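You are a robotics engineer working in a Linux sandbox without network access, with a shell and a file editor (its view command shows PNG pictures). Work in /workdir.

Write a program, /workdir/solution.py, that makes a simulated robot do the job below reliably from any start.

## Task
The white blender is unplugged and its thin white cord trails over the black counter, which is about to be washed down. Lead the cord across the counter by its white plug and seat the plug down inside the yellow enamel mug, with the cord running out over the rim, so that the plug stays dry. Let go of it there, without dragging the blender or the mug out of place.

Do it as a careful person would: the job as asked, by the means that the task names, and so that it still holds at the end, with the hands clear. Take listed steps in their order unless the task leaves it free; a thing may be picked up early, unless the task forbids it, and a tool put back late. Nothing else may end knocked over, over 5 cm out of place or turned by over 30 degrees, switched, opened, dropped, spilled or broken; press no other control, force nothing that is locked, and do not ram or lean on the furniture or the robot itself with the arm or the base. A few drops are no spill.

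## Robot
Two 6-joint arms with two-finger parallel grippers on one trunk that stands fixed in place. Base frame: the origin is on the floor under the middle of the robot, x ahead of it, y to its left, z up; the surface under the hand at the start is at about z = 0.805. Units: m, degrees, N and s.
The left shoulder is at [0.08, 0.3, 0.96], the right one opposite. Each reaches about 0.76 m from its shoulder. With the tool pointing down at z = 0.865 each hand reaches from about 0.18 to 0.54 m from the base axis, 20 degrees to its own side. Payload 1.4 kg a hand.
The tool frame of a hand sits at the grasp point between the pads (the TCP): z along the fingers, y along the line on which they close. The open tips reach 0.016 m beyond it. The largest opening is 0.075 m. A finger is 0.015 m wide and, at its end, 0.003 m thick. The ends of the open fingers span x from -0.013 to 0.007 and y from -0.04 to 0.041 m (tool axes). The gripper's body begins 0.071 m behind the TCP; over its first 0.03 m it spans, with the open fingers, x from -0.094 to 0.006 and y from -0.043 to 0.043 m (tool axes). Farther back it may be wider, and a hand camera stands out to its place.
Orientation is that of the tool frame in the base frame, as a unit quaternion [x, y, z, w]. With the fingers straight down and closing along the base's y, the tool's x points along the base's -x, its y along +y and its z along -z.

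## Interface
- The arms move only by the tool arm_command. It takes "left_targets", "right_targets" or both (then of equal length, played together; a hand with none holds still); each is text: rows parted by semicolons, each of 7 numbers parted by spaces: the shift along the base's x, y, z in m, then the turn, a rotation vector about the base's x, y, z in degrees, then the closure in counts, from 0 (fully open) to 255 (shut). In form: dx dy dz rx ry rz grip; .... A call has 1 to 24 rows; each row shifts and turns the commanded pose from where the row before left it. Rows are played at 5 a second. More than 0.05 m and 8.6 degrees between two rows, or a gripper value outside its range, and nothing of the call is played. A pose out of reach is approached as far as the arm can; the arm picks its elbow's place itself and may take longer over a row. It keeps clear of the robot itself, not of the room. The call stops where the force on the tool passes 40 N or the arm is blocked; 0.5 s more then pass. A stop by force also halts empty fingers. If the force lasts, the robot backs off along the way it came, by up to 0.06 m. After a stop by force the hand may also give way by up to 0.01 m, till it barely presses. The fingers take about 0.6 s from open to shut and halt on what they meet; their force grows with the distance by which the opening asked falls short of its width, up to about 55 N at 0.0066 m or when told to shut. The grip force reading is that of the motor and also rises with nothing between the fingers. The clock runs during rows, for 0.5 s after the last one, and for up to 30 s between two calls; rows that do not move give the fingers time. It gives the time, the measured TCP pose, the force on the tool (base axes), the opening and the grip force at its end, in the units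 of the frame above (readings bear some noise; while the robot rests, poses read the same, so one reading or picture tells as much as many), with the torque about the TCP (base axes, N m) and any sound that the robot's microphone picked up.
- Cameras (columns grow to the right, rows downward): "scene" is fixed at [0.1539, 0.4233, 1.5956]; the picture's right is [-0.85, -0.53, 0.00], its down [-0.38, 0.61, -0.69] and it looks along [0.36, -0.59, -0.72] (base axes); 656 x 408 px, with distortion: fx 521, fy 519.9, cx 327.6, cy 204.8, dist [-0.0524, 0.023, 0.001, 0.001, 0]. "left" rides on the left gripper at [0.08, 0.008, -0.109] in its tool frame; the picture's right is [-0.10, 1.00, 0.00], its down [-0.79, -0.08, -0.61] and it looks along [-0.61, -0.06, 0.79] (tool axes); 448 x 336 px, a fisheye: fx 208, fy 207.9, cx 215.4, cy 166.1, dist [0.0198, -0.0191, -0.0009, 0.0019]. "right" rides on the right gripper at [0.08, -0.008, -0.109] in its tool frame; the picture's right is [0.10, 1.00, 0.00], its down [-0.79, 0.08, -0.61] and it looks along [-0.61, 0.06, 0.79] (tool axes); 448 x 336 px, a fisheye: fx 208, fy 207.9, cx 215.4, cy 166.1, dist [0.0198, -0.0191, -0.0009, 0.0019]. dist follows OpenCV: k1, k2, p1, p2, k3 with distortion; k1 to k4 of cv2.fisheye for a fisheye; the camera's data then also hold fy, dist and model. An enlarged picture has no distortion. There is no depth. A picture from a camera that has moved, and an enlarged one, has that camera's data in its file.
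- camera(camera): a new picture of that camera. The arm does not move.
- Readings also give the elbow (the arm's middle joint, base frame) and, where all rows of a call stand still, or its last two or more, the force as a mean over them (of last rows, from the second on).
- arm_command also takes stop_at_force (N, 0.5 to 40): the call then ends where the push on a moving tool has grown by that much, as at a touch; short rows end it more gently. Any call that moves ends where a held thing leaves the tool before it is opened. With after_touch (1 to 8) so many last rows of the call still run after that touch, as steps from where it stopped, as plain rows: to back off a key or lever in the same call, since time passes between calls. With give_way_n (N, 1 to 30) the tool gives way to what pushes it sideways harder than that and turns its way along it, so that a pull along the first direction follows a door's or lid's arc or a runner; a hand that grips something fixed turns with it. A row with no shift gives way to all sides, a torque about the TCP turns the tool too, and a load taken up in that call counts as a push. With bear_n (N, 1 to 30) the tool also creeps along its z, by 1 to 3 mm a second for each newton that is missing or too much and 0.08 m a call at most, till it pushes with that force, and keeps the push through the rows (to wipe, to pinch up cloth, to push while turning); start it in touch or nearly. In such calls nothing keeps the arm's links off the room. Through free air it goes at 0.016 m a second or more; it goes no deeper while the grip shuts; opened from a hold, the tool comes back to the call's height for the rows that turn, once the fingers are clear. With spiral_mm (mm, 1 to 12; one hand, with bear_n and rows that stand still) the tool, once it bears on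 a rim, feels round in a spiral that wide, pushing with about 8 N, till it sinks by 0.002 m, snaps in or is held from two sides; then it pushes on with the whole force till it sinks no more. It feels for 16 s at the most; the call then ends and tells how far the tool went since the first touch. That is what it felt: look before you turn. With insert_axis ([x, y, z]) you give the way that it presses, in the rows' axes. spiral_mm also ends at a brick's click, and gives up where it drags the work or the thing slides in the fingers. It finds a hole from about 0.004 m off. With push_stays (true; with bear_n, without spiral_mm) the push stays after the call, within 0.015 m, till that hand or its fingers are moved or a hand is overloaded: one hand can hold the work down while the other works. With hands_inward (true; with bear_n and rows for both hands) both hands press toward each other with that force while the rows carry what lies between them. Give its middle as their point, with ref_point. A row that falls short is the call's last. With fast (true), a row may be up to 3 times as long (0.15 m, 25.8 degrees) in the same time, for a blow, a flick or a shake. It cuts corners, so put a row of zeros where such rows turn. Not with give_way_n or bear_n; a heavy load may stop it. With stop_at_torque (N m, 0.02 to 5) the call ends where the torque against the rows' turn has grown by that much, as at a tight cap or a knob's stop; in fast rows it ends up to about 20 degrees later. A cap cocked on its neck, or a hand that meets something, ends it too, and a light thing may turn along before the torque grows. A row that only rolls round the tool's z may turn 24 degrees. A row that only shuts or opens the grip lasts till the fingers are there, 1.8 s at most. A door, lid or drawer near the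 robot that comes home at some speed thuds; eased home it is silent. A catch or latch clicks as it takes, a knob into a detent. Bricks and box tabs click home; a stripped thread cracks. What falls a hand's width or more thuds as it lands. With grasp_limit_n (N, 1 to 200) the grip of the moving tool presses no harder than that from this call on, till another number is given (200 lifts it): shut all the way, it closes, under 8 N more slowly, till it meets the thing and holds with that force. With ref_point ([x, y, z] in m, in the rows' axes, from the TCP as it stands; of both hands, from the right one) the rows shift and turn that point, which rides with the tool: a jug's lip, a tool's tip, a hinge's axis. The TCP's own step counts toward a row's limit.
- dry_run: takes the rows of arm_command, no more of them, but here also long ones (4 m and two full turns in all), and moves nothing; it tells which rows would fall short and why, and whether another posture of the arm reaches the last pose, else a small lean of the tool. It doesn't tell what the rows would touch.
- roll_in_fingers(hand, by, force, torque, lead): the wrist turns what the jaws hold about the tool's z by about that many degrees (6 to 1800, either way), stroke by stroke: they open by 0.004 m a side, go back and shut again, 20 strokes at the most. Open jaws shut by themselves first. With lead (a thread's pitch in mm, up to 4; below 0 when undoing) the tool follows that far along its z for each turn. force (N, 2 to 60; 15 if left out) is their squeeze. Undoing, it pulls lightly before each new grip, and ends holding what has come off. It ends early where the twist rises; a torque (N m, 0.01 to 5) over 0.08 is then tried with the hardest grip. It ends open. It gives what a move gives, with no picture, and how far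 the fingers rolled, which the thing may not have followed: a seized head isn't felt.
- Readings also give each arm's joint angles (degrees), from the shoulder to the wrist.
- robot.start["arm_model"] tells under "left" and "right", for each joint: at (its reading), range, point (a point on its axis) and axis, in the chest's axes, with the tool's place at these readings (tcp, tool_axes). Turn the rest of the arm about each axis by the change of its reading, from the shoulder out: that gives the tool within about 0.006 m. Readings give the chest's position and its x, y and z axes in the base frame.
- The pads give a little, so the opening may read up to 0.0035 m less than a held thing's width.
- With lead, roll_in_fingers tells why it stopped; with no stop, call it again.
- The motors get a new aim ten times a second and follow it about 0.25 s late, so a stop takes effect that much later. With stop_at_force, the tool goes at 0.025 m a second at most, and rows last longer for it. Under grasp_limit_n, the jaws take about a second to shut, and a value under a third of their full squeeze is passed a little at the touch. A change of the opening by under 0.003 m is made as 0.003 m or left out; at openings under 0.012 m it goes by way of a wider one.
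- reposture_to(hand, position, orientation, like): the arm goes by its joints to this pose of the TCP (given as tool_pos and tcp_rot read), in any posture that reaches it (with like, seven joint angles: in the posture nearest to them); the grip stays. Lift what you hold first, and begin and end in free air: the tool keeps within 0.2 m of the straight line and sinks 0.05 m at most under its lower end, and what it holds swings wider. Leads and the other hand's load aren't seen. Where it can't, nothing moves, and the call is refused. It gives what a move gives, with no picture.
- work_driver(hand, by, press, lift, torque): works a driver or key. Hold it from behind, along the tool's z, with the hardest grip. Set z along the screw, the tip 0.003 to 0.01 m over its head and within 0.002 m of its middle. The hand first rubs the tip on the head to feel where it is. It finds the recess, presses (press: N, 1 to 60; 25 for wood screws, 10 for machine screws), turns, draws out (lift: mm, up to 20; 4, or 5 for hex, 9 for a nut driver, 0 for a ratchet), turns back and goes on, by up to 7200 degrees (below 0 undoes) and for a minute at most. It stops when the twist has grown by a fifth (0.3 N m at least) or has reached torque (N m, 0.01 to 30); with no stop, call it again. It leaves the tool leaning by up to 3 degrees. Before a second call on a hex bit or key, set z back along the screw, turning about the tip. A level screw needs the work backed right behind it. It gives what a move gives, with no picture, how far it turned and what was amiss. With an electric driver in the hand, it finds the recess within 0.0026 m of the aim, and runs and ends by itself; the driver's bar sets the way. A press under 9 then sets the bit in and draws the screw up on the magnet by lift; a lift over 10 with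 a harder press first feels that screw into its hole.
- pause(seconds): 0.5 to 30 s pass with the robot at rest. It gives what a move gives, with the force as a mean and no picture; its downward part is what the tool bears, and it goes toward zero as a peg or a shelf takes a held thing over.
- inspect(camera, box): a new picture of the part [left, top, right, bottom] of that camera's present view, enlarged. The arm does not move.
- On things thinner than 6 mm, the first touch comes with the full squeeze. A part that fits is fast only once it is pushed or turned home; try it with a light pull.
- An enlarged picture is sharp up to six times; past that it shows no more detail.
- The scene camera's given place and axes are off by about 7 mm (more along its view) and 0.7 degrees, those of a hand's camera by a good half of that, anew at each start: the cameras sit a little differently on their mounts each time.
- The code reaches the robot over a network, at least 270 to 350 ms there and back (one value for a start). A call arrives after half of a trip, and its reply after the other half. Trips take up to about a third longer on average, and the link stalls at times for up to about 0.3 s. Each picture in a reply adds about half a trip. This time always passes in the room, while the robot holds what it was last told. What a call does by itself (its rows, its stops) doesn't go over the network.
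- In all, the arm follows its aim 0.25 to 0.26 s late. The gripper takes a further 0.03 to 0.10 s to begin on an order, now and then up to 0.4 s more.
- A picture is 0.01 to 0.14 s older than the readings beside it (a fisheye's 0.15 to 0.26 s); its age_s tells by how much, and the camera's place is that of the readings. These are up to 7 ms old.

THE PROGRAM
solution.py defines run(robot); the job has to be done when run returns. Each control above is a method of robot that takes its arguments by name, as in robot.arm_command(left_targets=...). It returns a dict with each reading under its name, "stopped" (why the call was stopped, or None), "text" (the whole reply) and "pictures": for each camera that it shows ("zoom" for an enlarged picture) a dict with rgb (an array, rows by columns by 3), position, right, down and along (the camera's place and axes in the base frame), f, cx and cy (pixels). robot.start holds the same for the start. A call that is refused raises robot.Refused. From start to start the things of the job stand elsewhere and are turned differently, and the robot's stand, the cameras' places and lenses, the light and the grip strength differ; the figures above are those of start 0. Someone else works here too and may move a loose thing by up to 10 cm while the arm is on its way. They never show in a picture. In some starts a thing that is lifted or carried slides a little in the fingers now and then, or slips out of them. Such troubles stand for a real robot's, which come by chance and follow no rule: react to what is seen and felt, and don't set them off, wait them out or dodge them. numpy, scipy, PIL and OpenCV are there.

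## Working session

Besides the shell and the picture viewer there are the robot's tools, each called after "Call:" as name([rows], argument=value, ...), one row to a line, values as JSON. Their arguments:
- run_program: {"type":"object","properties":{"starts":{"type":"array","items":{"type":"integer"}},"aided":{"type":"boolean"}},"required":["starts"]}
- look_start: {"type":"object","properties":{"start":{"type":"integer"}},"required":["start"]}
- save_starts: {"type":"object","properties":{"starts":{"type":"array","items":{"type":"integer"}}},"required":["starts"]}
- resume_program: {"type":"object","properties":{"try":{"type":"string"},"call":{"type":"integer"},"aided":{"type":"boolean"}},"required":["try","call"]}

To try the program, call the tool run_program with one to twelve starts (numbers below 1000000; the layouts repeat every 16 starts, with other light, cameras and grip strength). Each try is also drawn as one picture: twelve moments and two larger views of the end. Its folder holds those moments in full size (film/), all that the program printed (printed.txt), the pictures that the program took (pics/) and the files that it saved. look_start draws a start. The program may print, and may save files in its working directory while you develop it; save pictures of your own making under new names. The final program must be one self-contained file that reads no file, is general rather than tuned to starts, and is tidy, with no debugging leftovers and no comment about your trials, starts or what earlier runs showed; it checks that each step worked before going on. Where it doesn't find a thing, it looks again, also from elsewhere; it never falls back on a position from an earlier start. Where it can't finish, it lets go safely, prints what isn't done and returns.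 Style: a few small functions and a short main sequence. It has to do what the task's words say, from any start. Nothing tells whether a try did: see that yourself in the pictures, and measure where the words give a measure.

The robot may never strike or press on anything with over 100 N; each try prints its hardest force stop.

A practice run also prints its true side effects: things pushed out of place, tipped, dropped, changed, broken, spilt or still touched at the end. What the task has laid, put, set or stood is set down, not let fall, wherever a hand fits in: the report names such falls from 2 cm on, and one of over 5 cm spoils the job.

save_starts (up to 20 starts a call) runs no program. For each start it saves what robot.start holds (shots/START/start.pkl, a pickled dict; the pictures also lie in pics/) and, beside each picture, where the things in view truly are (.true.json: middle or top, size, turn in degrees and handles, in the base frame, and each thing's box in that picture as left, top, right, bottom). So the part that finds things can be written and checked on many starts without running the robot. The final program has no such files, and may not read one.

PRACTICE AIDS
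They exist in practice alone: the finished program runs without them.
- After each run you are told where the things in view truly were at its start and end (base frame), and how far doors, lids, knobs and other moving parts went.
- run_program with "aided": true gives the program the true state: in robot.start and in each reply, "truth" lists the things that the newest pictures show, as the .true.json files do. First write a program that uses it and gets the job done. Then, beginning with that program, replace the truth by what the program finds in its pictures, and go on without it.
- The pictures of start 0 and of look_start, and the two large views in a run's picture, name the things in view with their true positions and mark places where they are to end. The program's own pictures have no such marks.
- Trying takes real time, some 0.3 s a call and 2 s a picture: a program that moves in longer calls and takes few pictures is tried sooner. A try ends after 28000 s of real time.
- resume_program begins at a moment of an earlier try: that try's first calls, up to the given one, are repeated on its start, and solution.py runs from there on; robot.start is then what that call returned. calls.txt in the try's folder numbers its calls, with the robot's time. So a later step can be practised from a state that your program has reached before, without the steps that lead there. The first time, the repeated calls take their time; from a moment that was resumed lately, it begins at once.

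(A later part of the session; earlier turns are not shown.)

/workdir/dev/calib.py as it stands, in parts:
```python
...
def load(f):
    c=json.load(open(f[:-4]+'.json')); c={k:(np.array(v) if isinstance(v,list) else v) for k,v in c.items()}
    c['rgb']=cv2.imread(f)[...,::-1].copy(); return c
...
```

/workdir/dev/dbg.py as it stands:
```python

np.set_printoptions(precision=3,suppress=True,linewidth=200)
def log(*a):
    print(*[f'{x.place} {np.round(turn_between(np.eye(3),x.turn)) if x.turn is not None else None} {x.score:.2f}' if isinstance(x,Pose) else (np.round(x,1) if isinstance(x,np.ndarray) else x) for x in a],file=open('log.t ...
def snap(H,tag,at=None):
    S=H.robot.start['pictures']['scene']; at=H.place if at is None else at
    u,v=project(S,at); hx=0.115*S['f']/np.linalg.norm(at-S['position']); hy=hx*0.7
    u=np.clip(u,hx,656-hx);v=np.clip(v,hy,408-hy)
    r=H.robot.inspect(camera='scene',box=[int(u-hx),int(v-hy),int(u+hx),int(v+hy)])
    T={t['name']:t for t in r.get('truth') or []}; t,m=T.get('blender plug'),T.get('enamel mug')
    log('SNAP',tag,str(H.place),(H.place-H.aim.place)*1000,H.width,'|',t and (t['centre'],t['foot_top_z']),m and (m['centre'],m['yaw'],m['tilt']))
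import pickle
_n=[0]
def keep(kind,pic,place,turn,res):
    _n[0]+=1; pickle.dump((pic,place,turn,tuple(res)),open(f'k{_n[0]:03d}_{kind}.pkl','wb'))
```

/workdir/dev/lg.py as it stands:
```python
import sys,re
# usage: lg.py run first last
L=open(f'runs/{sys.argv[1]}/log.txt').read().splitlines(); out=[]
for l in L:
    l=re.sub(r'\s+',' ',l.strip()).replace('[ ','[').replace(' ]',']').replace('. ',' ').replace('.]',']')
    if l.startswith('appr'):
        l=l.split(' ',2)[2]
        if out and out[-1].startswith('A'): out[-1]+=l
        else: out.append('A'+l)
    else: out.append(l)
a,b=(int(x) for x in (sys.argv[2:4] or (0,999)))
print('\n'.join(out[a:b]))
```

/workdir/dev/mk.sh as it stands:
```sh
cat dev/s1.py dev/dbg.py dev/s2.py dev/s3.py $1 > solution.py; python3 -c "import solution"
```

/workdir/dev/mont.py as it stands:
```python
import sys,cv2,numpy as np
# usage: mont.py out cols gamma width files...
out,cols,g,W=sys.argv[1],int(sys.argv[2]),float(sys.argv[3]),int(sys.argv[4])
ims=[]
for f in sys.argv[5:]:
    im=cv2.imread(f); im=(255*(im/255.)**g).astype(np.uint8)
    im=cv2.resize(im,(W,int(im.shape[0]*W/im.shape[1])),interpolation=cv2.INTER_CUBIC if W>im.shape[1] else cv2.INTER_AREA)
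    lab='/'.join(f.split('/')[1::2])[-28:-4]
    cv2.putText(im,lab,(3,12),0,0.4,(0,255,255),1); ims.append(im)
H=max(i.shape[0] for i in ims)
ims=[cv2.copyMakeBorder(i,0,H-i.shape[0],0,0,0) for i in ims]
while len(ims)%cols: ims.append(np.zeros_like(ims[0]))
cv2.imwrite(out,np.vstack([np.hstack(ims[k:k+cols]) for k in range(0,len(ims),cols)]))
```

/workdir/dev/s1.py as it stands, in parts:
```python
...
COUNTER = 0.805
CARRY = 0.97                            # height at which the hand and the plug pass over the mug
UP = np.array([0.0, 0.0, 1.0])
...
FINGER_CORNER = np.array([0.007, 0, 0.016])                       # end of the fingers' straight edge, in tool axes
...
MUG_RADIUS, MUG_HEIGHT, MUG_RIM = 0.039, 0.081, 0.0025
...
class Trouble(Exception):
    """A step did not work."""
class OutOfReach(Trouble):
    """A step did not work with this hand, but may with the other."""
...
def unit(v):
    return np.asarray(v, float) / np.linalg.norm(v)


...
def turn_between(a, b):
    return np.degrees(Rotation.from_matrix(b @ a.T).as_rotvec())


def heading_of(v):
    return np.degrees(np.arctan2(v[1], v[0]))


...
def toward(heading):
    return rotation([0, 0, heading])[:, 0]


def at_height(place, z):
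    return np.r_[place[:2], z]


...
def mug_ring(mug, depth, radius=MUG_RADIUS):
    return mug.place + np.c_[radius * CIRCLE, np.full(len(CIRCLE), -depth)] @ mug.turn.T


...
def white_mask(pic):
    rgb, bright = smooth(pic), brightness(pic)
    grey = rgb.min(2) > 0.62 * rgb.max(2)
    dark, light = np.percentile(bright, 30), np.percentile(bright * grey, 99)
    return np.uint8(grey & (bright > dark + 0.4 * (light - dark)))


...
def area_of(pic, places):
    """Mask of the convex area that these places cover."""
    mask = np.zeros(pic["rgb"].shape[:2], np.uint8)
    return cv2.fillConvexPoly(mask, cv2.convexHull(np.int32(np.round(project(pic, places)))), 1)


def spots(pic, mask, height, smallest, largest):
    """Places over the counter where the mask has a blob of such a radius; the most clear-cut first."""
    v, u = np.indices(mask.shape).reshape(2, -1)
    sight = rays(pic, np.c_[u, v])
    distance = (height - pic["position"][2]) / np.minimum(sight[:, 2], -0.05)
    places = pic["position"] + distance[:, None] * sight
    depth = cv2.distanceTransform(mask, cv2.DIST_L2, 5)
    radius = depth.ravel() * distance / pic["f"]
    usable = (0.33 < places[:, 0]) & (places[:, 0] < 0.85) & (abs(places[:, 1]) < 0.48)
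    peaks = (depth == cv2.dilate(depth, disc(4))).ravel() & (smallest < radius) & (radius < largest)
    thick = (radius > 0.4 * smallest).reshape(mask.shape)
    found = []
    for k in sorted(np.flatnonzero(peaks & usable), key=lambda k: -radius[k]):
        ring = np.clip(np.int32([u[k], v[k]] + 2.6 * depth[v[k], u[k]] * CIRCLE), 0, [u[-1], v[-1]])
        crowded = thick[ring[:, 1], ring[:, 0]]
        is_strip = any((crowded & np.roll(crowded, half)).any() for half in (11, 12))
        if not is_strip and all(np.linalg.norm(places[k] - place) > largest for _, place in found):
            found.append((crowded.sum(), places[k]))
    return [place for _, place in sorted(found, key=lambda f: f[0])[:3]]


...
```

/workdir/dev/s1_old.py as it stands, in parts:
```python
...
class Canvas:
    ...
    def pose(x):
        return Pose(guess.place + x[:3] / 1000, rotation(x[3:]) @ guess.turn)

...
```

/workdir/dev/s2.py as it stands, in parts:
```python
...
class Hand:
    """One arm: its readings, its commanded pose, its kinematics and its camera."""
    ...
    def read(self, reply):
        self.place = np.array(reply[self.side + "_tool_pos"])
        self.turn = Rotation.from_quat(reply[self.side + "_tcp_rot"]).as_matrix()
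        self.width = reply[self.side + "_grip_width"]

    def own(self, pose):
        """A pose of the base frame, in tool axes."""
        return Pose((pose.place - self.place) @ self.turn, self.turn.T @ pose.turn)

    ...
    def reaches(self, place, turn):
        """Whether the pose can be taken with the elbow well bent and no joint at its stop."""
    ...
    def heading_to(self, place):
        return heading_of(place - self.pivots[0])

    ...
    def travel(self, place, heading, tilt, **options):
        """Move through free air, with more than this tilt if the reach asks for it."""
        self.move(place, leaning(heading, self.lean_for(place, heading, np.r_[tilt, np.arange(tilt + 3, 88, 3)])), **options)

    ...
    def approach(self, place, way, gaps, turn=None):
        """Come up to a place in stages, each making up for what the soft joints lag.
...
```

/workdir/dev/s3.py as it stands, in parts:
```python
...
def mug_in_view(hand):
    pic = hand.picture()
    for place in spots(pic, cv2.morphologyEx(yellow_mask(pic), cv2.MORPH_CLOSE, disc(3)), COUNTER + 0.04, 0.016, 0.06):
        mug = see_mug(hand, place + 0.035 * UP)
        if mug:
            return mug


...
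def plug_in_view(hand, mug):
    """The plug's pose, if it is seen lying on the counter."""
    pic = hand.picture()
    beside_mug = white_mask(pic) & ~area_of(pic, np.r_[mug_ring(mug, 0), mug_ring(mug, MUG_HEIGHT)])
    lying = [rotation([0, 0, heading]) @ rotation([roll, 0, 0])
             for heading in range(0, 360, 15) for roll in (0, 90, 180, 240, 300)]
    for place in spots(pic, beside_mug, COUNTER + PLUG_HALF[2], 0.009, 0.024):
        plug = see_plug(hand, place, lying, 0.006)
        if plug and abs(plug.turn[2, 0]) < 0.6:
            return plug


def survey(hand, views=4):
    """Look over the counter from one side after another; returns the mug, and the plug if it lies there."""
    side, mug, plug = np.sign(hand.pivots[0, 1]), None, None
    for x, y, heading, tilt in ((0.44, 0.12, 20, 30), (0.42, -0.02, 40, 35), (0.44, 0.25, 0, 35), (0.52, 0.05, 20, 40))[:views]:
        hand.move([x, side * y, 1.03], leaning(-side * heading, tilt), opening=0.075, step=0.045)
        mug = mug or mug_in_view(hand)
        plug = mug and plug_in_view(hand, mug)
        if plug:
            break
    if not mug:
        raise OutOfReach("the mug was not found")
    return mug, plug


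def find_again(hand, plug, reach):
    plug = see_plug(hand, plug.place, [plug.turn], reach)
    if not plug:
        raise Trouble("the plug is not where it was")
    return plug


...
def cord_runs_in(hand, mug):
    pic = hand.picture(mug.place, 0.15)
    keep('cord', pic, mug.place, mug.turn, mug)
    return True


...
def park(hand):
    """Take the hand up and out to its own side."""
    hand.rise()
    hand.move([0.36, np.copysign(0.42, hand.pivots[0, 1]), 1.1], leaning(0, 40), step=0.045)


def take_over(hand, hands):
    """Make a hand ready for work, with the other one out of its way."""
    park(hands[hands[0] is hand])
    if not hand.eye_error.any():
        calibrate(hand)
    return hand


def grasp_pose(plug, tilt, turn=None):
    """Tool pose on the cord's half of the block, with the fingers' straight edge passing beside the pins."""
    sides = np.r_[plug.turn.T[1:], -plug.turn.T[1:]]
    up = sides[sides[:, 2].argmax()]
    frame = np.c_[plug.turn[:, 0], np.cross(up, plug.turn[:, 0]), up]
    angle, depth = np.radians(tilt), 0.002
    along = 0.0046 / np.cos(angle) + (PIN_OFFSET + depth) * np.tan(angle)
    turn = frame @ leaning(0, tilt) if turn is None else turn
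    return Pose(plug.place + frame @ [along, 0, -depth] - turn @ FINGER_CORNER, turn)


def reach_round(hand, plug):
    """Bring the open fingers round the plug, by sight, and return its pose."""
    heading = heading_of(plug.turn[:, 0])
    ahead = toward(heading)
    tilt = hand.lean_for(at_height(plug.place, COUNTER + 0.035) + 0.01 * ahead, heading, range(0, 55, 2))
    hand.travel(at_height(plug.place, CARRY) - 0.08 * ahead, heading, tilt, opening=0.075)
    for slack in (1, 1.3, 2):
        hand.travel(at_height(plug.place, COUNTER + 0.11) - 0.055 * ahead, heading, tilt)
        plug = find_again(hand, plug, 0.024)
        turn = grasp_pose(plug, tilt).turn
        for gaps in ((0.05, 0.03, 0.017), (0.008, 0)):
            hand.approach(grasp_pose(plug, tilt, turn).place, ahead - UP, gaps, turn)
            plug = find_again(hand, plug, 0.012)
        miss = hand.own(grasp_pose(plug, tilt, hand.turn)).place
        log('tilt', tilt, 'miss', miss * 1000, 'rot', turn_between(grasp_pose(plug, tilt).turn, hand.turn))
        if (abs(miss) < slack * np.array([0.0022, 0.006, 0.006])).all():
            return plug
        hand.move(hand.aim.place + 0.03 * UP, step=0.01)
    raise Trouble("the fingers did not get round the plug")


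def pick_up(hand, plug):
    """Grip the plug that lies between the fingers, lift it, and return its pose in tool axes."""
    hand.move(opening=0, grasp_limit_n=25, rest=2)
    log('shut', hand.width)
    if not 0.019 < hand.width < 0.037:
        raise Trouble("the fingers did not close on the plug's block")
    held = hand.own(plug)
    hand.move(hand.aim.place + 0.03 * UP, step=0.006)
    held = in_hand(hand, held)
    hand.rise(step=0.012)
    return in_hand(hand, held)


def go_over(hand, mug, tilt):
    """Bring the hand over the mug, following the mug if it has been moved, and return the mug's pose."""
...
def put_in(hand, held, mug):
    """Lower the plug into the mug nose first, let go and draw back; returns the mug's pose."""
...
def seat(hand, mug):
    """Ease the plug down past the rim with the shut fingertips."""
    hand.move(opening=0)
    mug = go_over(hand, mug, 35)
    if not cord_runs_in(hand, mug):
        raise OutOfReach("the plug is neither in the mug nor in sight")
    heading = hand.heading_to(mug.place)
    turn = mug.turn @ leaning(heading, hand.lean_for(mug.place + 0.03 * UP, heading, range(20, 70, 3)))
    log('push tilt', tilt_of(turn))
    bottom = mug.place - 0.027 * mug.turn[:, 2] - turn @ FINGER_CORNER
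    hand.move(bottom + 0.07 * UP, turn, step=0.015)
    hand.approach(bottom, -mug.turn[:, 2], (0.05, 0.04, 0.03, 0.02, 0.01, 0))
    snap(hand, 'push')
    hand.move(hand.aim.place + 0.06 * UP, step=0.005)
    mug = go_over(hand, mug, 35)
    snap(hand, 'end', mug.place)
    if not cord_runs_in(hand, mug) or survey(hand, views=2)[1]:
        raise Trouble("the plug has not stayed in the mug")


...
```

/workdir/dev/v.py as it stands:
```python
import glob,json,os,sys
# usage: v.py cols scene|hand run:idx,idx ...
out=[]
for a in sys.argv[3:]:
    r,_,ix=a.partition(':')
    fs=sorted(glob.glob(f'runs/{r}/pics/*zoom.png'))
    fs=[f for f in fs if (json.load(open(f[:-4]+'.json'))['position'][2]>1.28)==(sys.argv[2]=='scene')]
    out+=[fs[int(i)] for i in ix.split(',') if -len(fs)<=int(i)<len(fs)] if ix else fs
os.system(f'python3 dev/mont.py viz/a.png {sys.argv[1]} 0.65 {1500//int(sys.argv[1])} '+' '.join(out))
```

```bash
cd /workdir && python3 - <<'E'
s=open('dev/s3.py').read()
a=s.index('def reach_round'); b=s.index('def pick_up')
s=s[:a]+'''def grasp_tilt(hand, plug):
    """A tilt with which the hand gets to the plug with some reach to spare."""
    for tilt in range(0, 54, 2):
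        if hand.reaches(*grasp_pose(plug, tilt)[:2]):
            return max(tilt, min(tilt + 6, 48))
    raise OutOfReach(f"the plug is out of the {hand.side} hand's reach")


def reach_round(hand, plug):
    """Bring the open fingers round the plug, by sight, and return its pose."""
    heading, tilt = heading_of(plug.turn[:, 0]), grasp_tilt(hand, plug)
    way = unit(1.4 * toward(heading) - UP)
    hand.travel(at_height(plug.place - 0.1 * way, CARRY), heading, tilt, opening=0.075)
    hand.travel(at_height(plug.place, COUNTER + 0.035) - 0.085 * way, heading, tilt)
    plug = find_again(hand, plug, 0.024)
    tilt = grasp_tilt(hand, plug)
    turn = grasp_pose(plug, tilt).turn
    for gaps in [(0.06, 0.04, 0.02), (0.009, 0.001)] + [(0,)] * 6:
        hand.approach(grasp_pose(plug, tilt, turn).place, way, gaps, turn)
        plug = find_again(hand, plug, 0.012)
        miss = hand.own(grasp_pose(plug, tilt, hand.turn)).place
        log('tilt', tilt, 'miss', miss * 1000, 'rot', turn_between(grasp_pose(plug, tilt).turn, hand.turn))
        if (abs(miss) < [0.0022, 0.005, 0.006]).all():
            return plug
    raise Trouble("the fingers did not get round the plug")


'''+s[b:]
s=s.replace("plug.place + frame @ [along, 0, -depth] - turn @ FINGER_CORNER","plug.place + frame @ [along, 0, -depth] + 0.002 * plug.turn[:, 1] - turn @ FINGER_CORNER")
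a=s.index('def survey'); b=s.index('def find_again')
s=s[:a]+'''def survey(hand):
    """Look over one part of the counter after another; returns the mug, and the plug if it lies there."""
    mug = plug = None
    for target in ([0.56, -0.04, 1.03], [0.54, 0.17, 1.03], [0.6, -0.16, 1.03], [0.66, 0.06, 1.03], [0.5, 0.03, 1.03]):
        heading = hand.heading_to(target)
        hand.travel(target - 0.13 * toward(heading), heading, 30, opening=0.075, step=0.045)
        mug = mug_in_view(hand) or mug
        plug = plug or plug_in_view(hand, mug)
        if mug and plug:
            break
    if not mug:
        raise OutOfReach("the mug was not found")
    return mug, plug


'''+s[b:]
s=s.replace('''    beside_mug = white_mask(pic) & ~area_of(pic, np.r_[mug_ring(mug, 0), mug_ring(mug, MUG_HEIGHT)])
''','''    mask = white_mask(pic)
    if mug:
        mask &= ~area_of(pic, np.r_[mug_ring(mug, 0), mug_ring(mug, MUG_HEIGHT)])
''').replace("spots(pic, beside_mug,","spots(pic, mask,")
s=s.replace("if not cord_runs_in(hand, mug) or survey(hand, views=2)[1]:","if not cord_runs_in(hand, mug):")
open('dev/s3.py','w').write(s)
E
sh dev/mk.sh; python3 dev/t7.py show 5 '017_start[0-3]/k*cord*' '017_start11/k*cord*' '017_start12/k0[01]*cord*' '012_start*/k*cord*'; for s in 3 0 1 11; do echo $s; python3 dev/lg.py 017_start$s | awk '/^shut/{f=1}f' | grep -v "^A\|^cal"| cut -c1-150; done
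```

```text
3
shut 0.0231
plug [0.645 -0.064 0.831] [-1 1 0] 0.93
held [20.8 -0.9 -1.9] slid [0.4 0.5 -0.5] [-0.5 1.1 0] 0.0231
plug [0.648 -0.066 0.935] [1 -5 0] 0.79
held [20.9 -0.9 -2.3] slid [0.1 -0.1 -0.4] [-0.3 -1.4 0.9] 0.0231
mug [0.63 0.1 0.897] [1 -4 -0] 0.93
plug [0.616 0.092 0.96] [9 -28 34] 0.79
held [22.1 -0.9 -3.7] slid [1.2 0.1 -1.4] [-0.1 0.2 -0.3] 0.0231
mug [0.636 0.098 0.894] [-0 -3 0] 0.71
again [5.9 -1.8 -3.4]
spot [5.9 2.6 4]
SNAP down [0.641 0.1 0.899] [-3.6 -0.8 0.9] 0.0231 | ([0.63, 0.103, 0.871], [0.848, 0.894]) ([0.637, 0.114, 0.845], 82.0, 0)
SNAP open [0.605 0.074 0.963] [-0.2 0.8 -5.1] 0.0341 | ([0.632, 0.111, 0.856], [0.825, 0.887]) ([0.638, 0.116, 0.845], 77.0, 0)
mug [0.633 0.094 0.899] [-4 -3 0] 0.90
push tilt 45.32256273001509
SNAP push [0.63 0.095 0.895] [2.1 1.6 12.4] 0.0 | ([0.639, 0.112, 0.849], [0.819, 0.878]) ([0.638, 0.116, 0.845], 76.0, 0)
mug [0.633 0.095 0.899] [-3 -3 -0] 0.93
SNAP end [0.586 0.113 0.962] [-0.1 2 -7.9] 0.0 | ([0.635, 0.112, 0.853], [0.823, 0.883]) ([0.638, 0.116, 0.845], 76.0, 0)
mug [0.631 0.097 0.902] [-3 -3 -0] 0.92
0
shut 0.0234
plug [0.548 -0.163 0.845] [-2 -1 -0] 0.95
held [16.8 -0.5 10.7] slid [0.5 -0.2 0] [0.5 -0.1 1] 0.0234
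plug [0.551 -0.164 0.944] [-0 -9 -1] 0.95
held [16.8 -0.6 10.3] slid [-0 -0.2 -0.4] [0.1 0.1 -0.1] 0.0234
mug [0.549 0.06 0.895] [-0 -4 -0] 0.95
plug [0.546 0.061 0.951] [14 -49 34] 0.78
held [15.9 0.3 8.3] slid [-0.9 0.9 -2] [0.3 10.2 -0.4] 0.0234
mug [0.549 0.06 0.894] [-1 -2 -0] 0.92
again [0.2 -0.4 -0.9]
spot [4.3 -0 4]
SNAP down [0.552 0.059 0.899] [-2.8 0.8 2] 0.0234 | ([0.552, 0.069, 0.873], [0.849, 0.898]) ([0.56, 0.07, 0.845], 51.0, 0)
SNAP open [0.516 0.033 0.966] [1.2 2.7 -2] 0.0343 | ([0.547, 0.072, 0.861], [0.83, 0.892]) ([0.56, 0.071, 0.845], 50.0, 0)
mug [0.546 0.057 0.887] [-2 -0 0] 0.91
push tilt 27.461846821964055
SNAP push [0.546 0.057 0.882] [0.4 1.9 2.3] 0.0 | ([0.558, 0.069, 0.844], [0.815, 0.873]) ([0.562, 0.072, 0.845], 48.0, 0)
mug [0.547 0.059 0.888] [-2 -0 0] 0.91
SNAP end [0.503 0.081 0.967] [1.6 1 -3.3] 0.0 | ([0.55, 0.073, 0.853], [0.822, 0.884]) ([0.562, 0.072, 0.845], 48.0, 0)
mug [0.548 0.064 0.888] [-2 -1 0] 0.90
plug [0.717 0.399 0.814] [159 -29 -25] 0.54
plug [0.868 -0.101 0.757] [-106 -86 50] 0.39
plug [0.874 -0.023 0.765] [4 1 -59] 0.53
plug [0.823 -0.072 0.765] [4 -0 28] 0.34
plug [0.359 -0.101 0.797] [4 -6 -87] 0.52
1
shut 0.0232
plug [0.597 -0.112 0.839] [0 -2 0] 0.99
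held [18.8 -0 6.6] slid [-1.3 1.7 -0.5] [-0.3 -0.1 -0.9] 0.0232
plug [0.6 -0.113 0.935] [-0 -6 -0] 0.89
held [20.2 -0.9 7.6] slid [1.3 -0.9 1.1] [0.2 1.3 0.6] 0.0232
mug [0.531 0.194 0.899] [3 -3 -0] 0.96
plug [0.529 0.19 0.955] [16 -42 43] 0.69
held [19.5 0.6 6.4] slid [-0.6 1.6 -1.2] [1.3 1.4 -1.2] 0.0232
mug [0.531 0.193 0.899] [2 -2 -0] 0.84
again [0.1 -1 -0.7]
spot [5.5 1.9 4]
SNAP down [0.536 0.195 0.904] [-1.5 0.8 1.6] 0.0232 | ([0.532, 0.2, 0.871], [0.846, 0.896]) ([0.55, 0.195, 0.845], 24.0, 0)
SNAP open [0.504 0.163 0.966] [1 4.1 -6.1] 0.0344 | ([0.531, 0.203, 0.856], [0.826, 0.887]) ([0.55, 0.197, 0.845], 22.0, 0)
mug [0.533 0.189 0.891] [2 -3 0] 0.90
push tilt 22.920305599692103
SNAP push [0.535 0.189 0.884] [1.1 -1.8 8.9] 0.0 | ([0.54, 0.203, 0.843], [0.815, 0.872]) ([0.55, 0.198, 0.845], 20.0, 0)
mug [0.535 0.194 0.892] [2 -4 0] 0.90
SNAP end [0.486 0.199 0.967] [1.3 -1.7 -3] 0.0 | ([0.533, 0.205, 0.85], [0.82, 0.881]) ([0.55, 0.198, 0.845], 19.0, 0)
mug [0.541 0.187 0.897] [2 -4 -0] 0.90
plug [0.822 0.085 0.83] [9 7 -102] 0.46
plug [0.771 -0.009 0.858] [-106 -143 11] 0.46
plug [0.592 0.163 0.889] [-65 15 -12] 0.51
plug [0.753 0.241 0.782] [-52 18 -29] 0.48
11
shut 0.0235
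plug [0.6 -0.165 0.847] [-0 1 -1] 0.96
held [15.3 -0.8 9.1] slid [-0.2 -1.3 0.1] [-0.3 -0.6 0.3] 0.0235
plug [0.602 -0.168 0.939] [0 -10 -2] 0.95
held [15.3 -1 8.8] slid [-0 -0.2 -0.3] [0.3 -0 0.3] 0.0235
mug [0.583 0.081 0.888] [1 -1 -0] 0.92
plug [0.585 0.078 0.947] [11 -37 34] 0.83
held [14.7 0.2 7] slid [-0.6 1.2 -1.8] [1 10.2 -0.9] 0.0235
mug [0.585 0.083 0.887] [0 -0 -0] 0.78
again [1.4 2.1 -1]
spot [5.1 0.6 4]
SNAP down [0.591 0.084 0.891] [0.4 -1.3 2.5] 0.0235 | ([0.586, 0.092, 0.875], [0.85, 0.9]) ([0.582, 0.065, 0.845], -102.0, 0)
SNAP open [0.554 0.058 0.958] [2.9 0.8 -2.7] 0.0343 | ([0.583, 0.095, 0.858], [0.827, 0.89]) ([0.581, 0.066, 0.845], -102.0, 0)
mug [0.58 0.083 0.886] [-2 0 0] 0.91
push tilt 32.6442327602769
SNAP push [0.58 0.083 0.881] [3.4 -0.8 10] 0.0 | ([0.59, 0.095, 0.85], [0.819, 0.88]) ([0.581, 0.067, 0.845], -103.0, 0)
mug [0.579 0.085 0.886] [-2 -0 -0] 0.91
SNAP end [0.535 0.103 0.964] [1.3 0.8 -6] 0.0 | ([0.586, 0.096, 0.855], [0.824, 0.886]) ([0.581, 0.067, 0.845], -103.0, 0)
mug [0.575 0.088 0.886] [-1 -1 -0] 0.95
plug [0.808 -0.049 0.804] [157 60 6] 0.40
plug [0.71 -0.018 0.869] [-85 -157 8] 0.45
```

View /workdir/viz/a.png

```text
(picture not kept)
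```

```bash
cd /workdir && grep -c "def grasp_tilt" dev/s3.py && python3 - <<'E'
import json,glob
for f in glob.glob('shots/0/**/*.true.json',recursive=True):
    d=json.load(open(f))
    for t in (d if isinstance(d,list) else d.get('things',d.get('truth',[]))):
        if t['name'] in('blender plug','blender cord','enamel mug'): print(t)
E
cat > dev/x5.py <<'E'
VAR='A'
def run(robot):
    hands=[Hand(robot,'right'),Hand(robot,'left')]; hand=hands[0]
    mug,plug=survey(take_over(hand,hands))
    plug=reach_round(hand,plug); held=pick_up(hand,plug)
    mug=go_over(hand,mug,55); h=hand.heading_to(mug.place); P=at_height(mug.place,CARRY)
    if VAR=='A': hand.travel(P+0.13*UP-0.02*toward(h),h,65)
    if VAR=='B':
        d=unit([-0.6,0.8,0]); hand.travel(P+0.10*d,hand.heading_to(P+0.1*d),65)
    snap(hand,'over')
    mug=put_in(hand,held,mug); park(hand); robot.pause(seconds=2)
    snap(hand,'rest',mug.place)
E
sh dev/mk.sh dev/x5.py
```

```text
1
{'name': 'blender plug', 'centre': [0.55, -0.153, 0.822], 'size': [0.034, 0.036, 0.043], 'yaw': 95.0, 'tilt': 90, 'foot_top_z': [0.805, 0.839], 'box': [309, 209, 333, 234]}
{'name': 'enamel mug', 'centre': [0.559, 0.07, 0.845], 'size': [0.113, 0.078, 0.08], 'yaw': 51.0, 'tilt': 0, 'foot_top_z': [0.805, 0.885], 'box': [212, 258, 279, 323]}
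{'name': 'blender cord', 'centre': [0.79, -0.208, 0.815], 'corners': [[0.929, -0.066, 0.808], [0.884, 0.047, 0.825], [0.58, -0.164, 0.822], [0.741, -0.367, 0.823]], 'top_z': 0.827, 'box': [189, 131, 321, 214]}
{'name': 'blender plug', 'centre': [0.55, -0.153, 0.822], 'size': [0.034, 0.036, 0.043], 'yaw': 95.0, 'tilt': 90, 'foot_top_z': [0.805, 0.839]}
{'name': 'enamel mug', 'centre': [0.559, 0.07, 0.845], 'size': [0.113, 0.078, 0.08], 'yaw': 51.0, 'tilt': 0, 'foot_top_z': [0.805, 0.885], 'box': [365, 186, 424, 255]}
{'name': 'blender cord', 'centre': [0.79, -0.208, 0.815], 'corners': [[0.929, -0.066, 0.808], [0.884, 0.047, 0.825], [0.58, -0.164, 0.822], [0.741, -0.367, 0.823]], 'top_z': 0.827, 'box': [209, 236, 299, 293]}
{'name': 'blender plug', 'centre': [0.55, -0.153, 0.822], 'size': [0.034, 0.036, 0.043], 'yaw': 95.0, 'tilt': 90, 'foot_top_z': [0.805, 0.839], 'box': [13, 210, 33, 235]}
{'name': 'enamel mug', 'centre': [0.559, 0.07, 0.845], 'size': [0.113, 0.078, 0.08], 'yaw': 51.0, 'tilt': 0, 'foot_top_z': [0.805, 0.885], 'box': [43, 199, 113, 276]}
{'name': 'blender cord', 'centre': [0.79, -0.208, 0.815], 'corners': [[0.929, -0.066, 0.808], [0.884, 0.047, 0.825], [0.58, -0.164, 0.822], [0.741, -0.367, 0.823]], 'top_z': 0.827, 'box': [20, 227, 90, 282]}
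```

Call:
run_program(starts=[0,1,10], aided=true)

```text
start 0: the program ran to its end; ended at 72 s after 48 calls; force stops 0; side effects: none; picture: runs/019_start0/film.png
truly, at the start (base frame, m): blender plug middle [0.55, -0.153, 0.822], turned 95.0 degrees; enamel mug middle [0.559, 0.07, 0.845], turned 51.0 degrees; corner cupboard door bolt middle [0.372, 0.21, 0.657], slid to 0.0 (shut 0.0, open 0.03); slice of bread middle [0.449, -0.57, 0.825]; slice of bread middle [0.449, -0.57, 0.812]; coffee maker switch middle [0.7, 0.214, 0.821], turned to -12.0 degrees (shut -12.0, open 12.0); corner cupboard latch middle [0.37, 0.133, 0.604], turned to -0.0 degrees (shut 0.0, open 90.0); coffee carafe middle [0.762, 0.211, 0.904], turned -144.0 degrees; aluminium beaker middle [0.52, -0.685, 0.86], turned -90.0 degrees; sandwich press switch middle [0.629, -0.63, 0.833], turned to -7.0 degrees (shut -7.0, open 7.0); blender cord middle [0.79, -0.208, 0.815]; sandwich press plate middle [0.743, -0.52, 0.898], turned to -0.0 degrees (shut 0.0, open 100.0); big water bottle middle [0.795, 0.447, 0.982], turned -84.0 degrees; sandwich press middle [0.766, -0.52, 0.839], turned -90.0 degrees; blender dial middle [0.703, 0.001, 0.872], turned to 0.0 degrees (shut 0.0, open 100.0); coffee maker middle [0.81, 0.229, 0.955], turned -82.0 degrees
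truly, at the end (base frame, m): blender plug middle [0.547, 0.071, 0.856], turned -158.0 degrees; enamel mug middle [0.559, 0.071, 0.845], turned 49.0 degrees; slice of bread middle [0.449, -0.57, 0.825]; slice of bread middle [0.449, -0.57, 0.812]; aluminium beaker middle [0.52, -0.685, 0.86], turned -90.0 degrees; sandwich press switch middle [0.629, -0.63, 0.833], turned to -7.0 degrees (shut -7.0, open 7.0); lid middle [0.795, 0.447, 1.155], turned -84.0 degrees; sandwich press plate middle [0.743, -0.52, 0.898], turned to -0.0 degrees (shut 0.0, open 100.0)
truly, parts that move: corner cupboard door bolt slides from 0 (shut) to 30 (open) mm: 0 at the start, 0 to 0 on the way, 0 at the end; coffee maker switch turns from -12 (shut) to 12 (open) degrees: -12 at the start, -12 to -12 on the way, -12 at the end; corner cupboard latch turns from 0 (shut) to 90 (open) degrees: -0 at the start, -0 to -0 on the way, -0 at the end; sandwich press switch turns from -7 (shut) to 7 (open) degrees: -7 at the start, -7 to -7 on the way, -7 at the end; sandwich press plate turns from 0 (shut) to 100 (open) degrees: -0 at the start, -0 to -0 on the way, -0 at the end; blender dial turns from 0 (shut) to 100 (open) degrees: 0 at the start, 0 to 0 on the way, 0 at the end; blender rotor turns from 0 (shut) to 360 (open) degrees: 0 at the start, 0 to 0 on the way, 0 at the end; coffee maker lid turns from 0 (shut) to 93 (open) degrees: -0 at the start, -0 to -0 on the way, -0 at the end

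start 1: the program ran to its end; ended at 75 s after 47 calls; force stops 0; side effects: none; picture: runs/019_start1/film.png
truly, at the start (base frame, m): blender plug middle [0.6, -0.103, 0.822], turned 95.0 degrees; enamel mug middle [0.55, 0.195, 0.845], turned 24.0 degrees; corner cupboard door bolt middle [0.422, 0.26, 0.657], slid to 0.0 (shut 0.0, open 0.03); slice of bread middle [0.499, -0.52, 0.825]; slice of bread middle [0.499, -0.52, 0.812]; corner cupboard latch middle [0.42, 0.183, 0.604], turned to -0.0 degrees (shut 0.0, open 90.0); coffee maker switch middle [0.75, 0.264, 0.821], turned to -12.0 degrees (shut -12.0, open 12.0); aluminium beaker middle [0.57, -0.635, 0.86], turned -90.0 degrees; sandwich press switch middle [0.679, -0.58, 0.833], turned to -7.0 degrees (shut -7.0, open 7.0); coffee carafe middle [0.812, 0.261, 0.904], turned -144.0 degrees; sandwich press plate middle [0.793, -0.47, 0.898], turned to -0.0 degrees (shut 0.0, open 100.0); blender dial middle [0.753, 0.051, 0.872], turned to 0.0 degrees (shut 0.0, open 100.0)
truly, at the end (base frame, m): blender plug middle [0.532, 0.203, 0.857], turned -147.0 degrees; enamel mug middle [0.55, 0.197, 0.845], turned 21.0 degrees; slice of bread middle [0.499, -0.52, 0.825]; slice of bread middle [0.499, -0.52, 0.812]; aluminium beaker middle [0.57, -0.635, 0.86], turned -90.0 degrees; aluminium beaker middle [0.56, -0.72, 0.86], turned -90.0 degrees; sandwich press switch middle [0.679, -0.58, 0.833], turned to -7.0 degrees (shut -7.0, open 7.0)
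truly, parts that move: corner cupboard door bolt slides from 0 (shut) to 30 (open) mm: 0 at the start, 0 to 0 on the way, 0 at the end; corner cupboard latch turns from 0 (shut) to 90 (open) degrees: -0 at the start, -0 to -0 on the way, -0 at the end; coffee maker switch turns from -12 (shut) to 12 (open) degrees: -12 at the start, -12 to -12 on the way, -12 at the end; sandwich press switch turns from -7 (shut) to 7 (open) degrees: -7 at the start, -7 to -7 on the way, -7 at the end; sandwich press plate turns from 0 (shut) to 100 (open) degrees: -0 at the start, -0 to -0 on the way, -0 at the end; blender dial turns from 0 (shut) to 100 (open) degrees: 0 at the start, 0 to 0 on the way, 0 at the end; blender rotor turns from 0 (shut) to 360 (open) degrees: 0 at the start, 0 to 0 on the way, 0 at the end; coffee maker lid turns from 0 (shut) to 93 (open) degrees: -0 at the start, -0 to -0 on the way, -0 at the end

start 10: the program ran to its end; ended at 74 s after 48 calls; force stops 0; side effects: none; picture: runs/019_start10/film.png
truly, at the start (base frame, m): blender plug middle [0.6, -0.103, 0.822], turned 81.0 degrees; enamel mug middle [0.621, 0.059, 0.845], turned 42.0 degrees; corner cupboard door bolt middle [0.422, 0.26, 0.657], slid to 0.0 (shut 0.0, open 0.03); slice of bread middle [0.499, -0.52, 0.825]; slice of bread middle [0.499, -0.52, 0.812]; corner cupboard latch middle [0.42, 0.183, 0.604], turned to -0.0 degrees (shut 0.0, open 90.0); coffee maker switch middle [0.75, 0.264, 0.821], turned to -12.0 degrees (shut -12.0, open 12.0); aluminium beaker middle [0.57, -0.635, 0.86], turned -90.0 degrees; sandwich press switch middle [0.679, -0.58, 0.833], turned to -7.0 degrees (shut -7.0, open 7.0); coffee carafe middle [0.812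, 0.261, 0.904], turned -144.0 degrees; blender dial middle [0.753, 0.051, 0.872], turned to 0.0 degrees (shut 0.0, open 100.0); sandwich press plate middle [0.793, -0.47, 0.898], turned to -0.0 degrees (shut 0.0, open 100.0)
truly, at the end (base frame, m): blender plug middle [0.603, 0.062, 0.84], turned -168.0 degrees; enamel mug middle [0.62, 0.06, 0.845], turned 41.0 degrees; slice of bread middle [0.499, -0.52, 0.825]; slice of bread middle [0.499, -0.52, 0.812]; aluminium beaker middle [0.57, -0.635, 0.86], turned -90.0 degrees; aluminium beaker middle [0.56, -0.72, 0.86], turned -90.0 degrees
truly, parts that move: corner cupboard door bolt slides from 0 (shut) to 30 (open) mm: 0 at the start, 0 to 0 on the way, 0 at the end; corner cupboard latch turns from 0 (shut) to 90 (open) degrees: -0 at the start, -0 to -0 on the way, -0 at the end; coffee maker switch turns from -12 (shut) to 12 (open) degrees: -12 at the start, -12 to -12 on the way, -12 at the end; sandwich press switch turns from -7 (shut) to 7 (open) degrees: -7 at the start, -7 to -7 on the way, -7 at the end; blender dial turns from 0 (shut) to 100 (open) degrees: 0 at the start, 0 to 0 on the way, 0 at the end; sandwich press plate turns from 0 (shut) to 100 (open) degrees: -0 at the start, -0 to -0 on the way, -0 at the end; blender rotor turns from 0 (shut) to 360 (open) degrees: 0 at the start, 0 to 0 on the way, 0 at the end; coffee maker lid turns from 0 (shut) to 93 (open) degrees: -0 at the start, -0 to -0 on the way, -0 at the end
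```

```bash
cd /workdir && for s in 0 1 10; do echo $s; python3 dev/lg.py 019_start$s | grep "^A\|^tilt\|^SNAP\|^shut"| cut -c1-170; done
```

```text
0
A[-6 -1 -3.6][1.7 -0.8 -1.4][-0 0.3 0.6]
tilt 20 miss [-9.3 -0.7 18.3] rot [0.1 -1 -0.5]
A[-0.8 -0.1 -0.3][1.1 -0.3 0.4]
tilt 20 miss [1.2 0.6 0.3] rot [-0.3 -1 -0.5]
shut 0.0234
SNAP over [0.531 0.045 1.098] [-0.9 -3.5 -1.9] 0.023 | ([0.53, 0.055, 1.065], [1.041, 1.09]) ([0.559, 0.07, 0.845], 51.0, 0)
A[1.1 0 0.3][-0.3 0.7 -1][0 1 -0][-0.4 -0.1 -0.3][-0.8 0.4 0.3][0.1 0.8 -0.5][-0.1 1.3 0.6]
SNAP down [0.542 0.055 0.9] [-1.8 1.5 0.8] 0.023 | ([0.547, 0.068, 0.869], [0.844, 0.894]) ([0.559, 0.07, 0.845], 51.0, 0)
SNAP open [0.506 0.027 0.968] [2.1 1.9 -1.9] 0.0339 | ([0.547, 0.071, 0.856], [0.825, 0.887]) ([0.559, 0.071, 0.845], 49.0, 0)
SNAP rest [0.359 -0.419 1.099] [-1.3 0.9 -1.1] 0.0339 | ([0.547, 0.071, 0.856], [0.825, 0.887]) ([0.559, 0.071, 0.845], 49.0, 0)
1
A[-1.3 -0.3 -3.1][0.4 -0.7 0.5][-0.9 -0.3 -1]
tilt 34 miss [-5.6 -1.3 18.1] rot [0.5 -0.2 0.1]
A[0.2 0.2 1.2][0.4 -0.7 1.1]
tilt 34 miss [1.8 0.2 1.7] rot [0.2 -0.7 -0.1]
shut 0.0232
SNAP over [0.517 0.178 1.09] [0.2 -1.6 -10] 0.0232 | ([0.514, 0.184, 1.061], [1.036, 1.085]) ([0.55, 0.195, 0.845], 24.0, 0)
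A[-3 -2.7 -11.4][-0.3 -0.4 -0.8][0.2 0.3 -2.2][1.5 2 5.8][0.6 0.8 3.5][-0.2 0.2 -0.3][0.1 0.2 -1.4]
SNAP down [0.538 0.192 0.902] [-2.5 -0.2 0.1] 0.0232 | ([0.534, 0.198, 0.871], [0.847, 0.896]) ([0.55, 0.195, 0.845], 24.0, 0)
SNAP open [0.507 0.159 0.968] [0.9 2.1 -4] 0.0344 | ([0.532, 0.203, 0.857], [0.826, 0.888]) ([0.55, 0.197, 0.845], 21.0, 0)
SNAP rest [0.357 -0.419 1.101] [-2.7 1.2 0.9] 0.0344 | ([0.532, 0.203, 0.857], [0.826, 0.888]) ([0.55, 0.197, 0.845], 21.0, 0)
10
A[-3.2 -0.2 -3.9][1.3 -0.9 -0.7][0.6 -0.7 1.2]
tilt 36 miss [-10.9 4.5 17.7] rot [-0.4 -0.4 -0.1]
A[0.3 0.7 0.3][0.4 1.1 -0]
tilt 36 miss [-1.4 -0.9 -0.2] rot [-0.3 -0.9 0.1]
shut 0.0234
SNAP over [0.588 0.027 1.096] [-1.4 -4.6 -4.3] 0.0234 | ([0.575, 0.037, 1.091], [1.067, 1.114]) ([0.621, 0.059, 0.845], 42.0, 0)
A[-2.4 -1.3 -6.8][-1.2 -0.2 -2.9][0.3 0.6 1.7][2.5 2 7.3][0.2 0.3 1.4][0.2 0.4 -1][0.8 0.5 1.1]
SNAP down [0.618 0.046 0.878] [-0.8 0.7 1.9] 0.0234 | ([0.606, 0.058, 0.874], [0.85, 0.899]) ([0.621, 0.059, 0.845], 42.0, 0)
SNAP open [0.581 0.022 0.947] [2.4 2 -3.4] 0.0346 | ([0.603, 0.062, 0.84], [0.81, 0.87]) ([0.62, 0.06, 0.845], 41.0, 0)
SNAP rest [0.358 -0.42 1.1] [-2 0.2 -0.4] 0.0346 | ([0.603, 0.062, 0.84], [0.81, 0.87]) ([0.62, 0.06, 0.845], 41.0, 0)
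```

```bash
cd /workdir && python3 dev/v.py 3 scene 019_start0:1,2,3 019_start1:1,2,3 019_start10:1,2,3
```

```text
(no output)
```

View /workdir/viz/a.png

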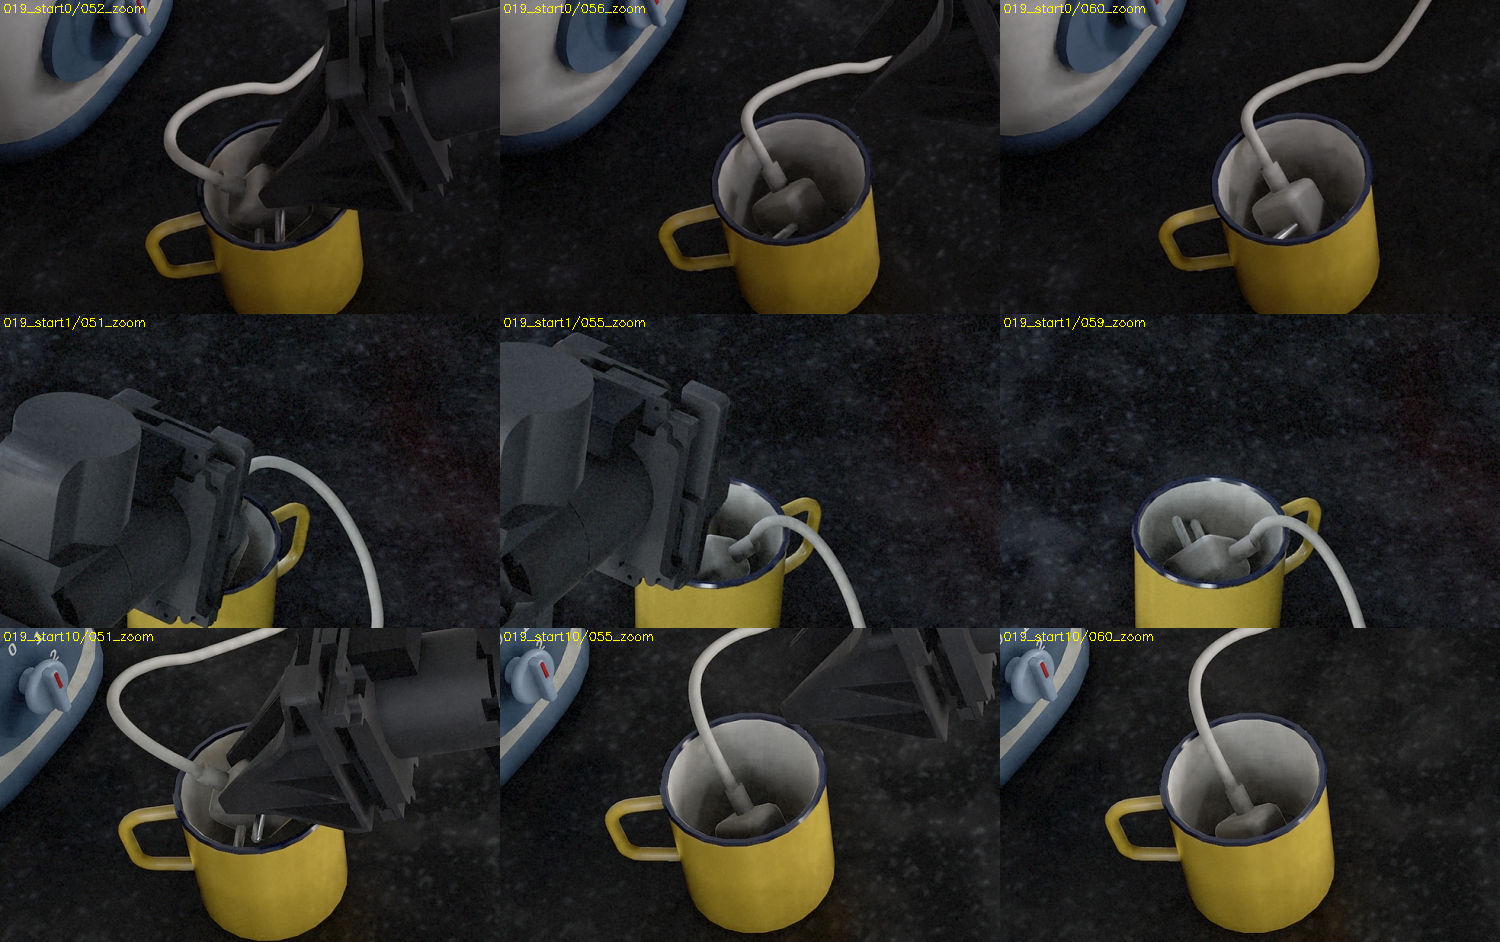

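```bash
cd /workdir && sed -i "s/^VAR='A'/VAR='B'/; s/hand.travel(P+0.10\*d,hand.heading_to(P+0.1\*d),65)/hand.travel(P+0.06*UP-0.03*toward(h),h,65); hand.travel(P+0.11*d+0.07*UP,hand.heading_to(P+0.1*d),65)/" dev/x5.py && sh dev/mk.sh dev/x5.py
```

```text
(no output)
```

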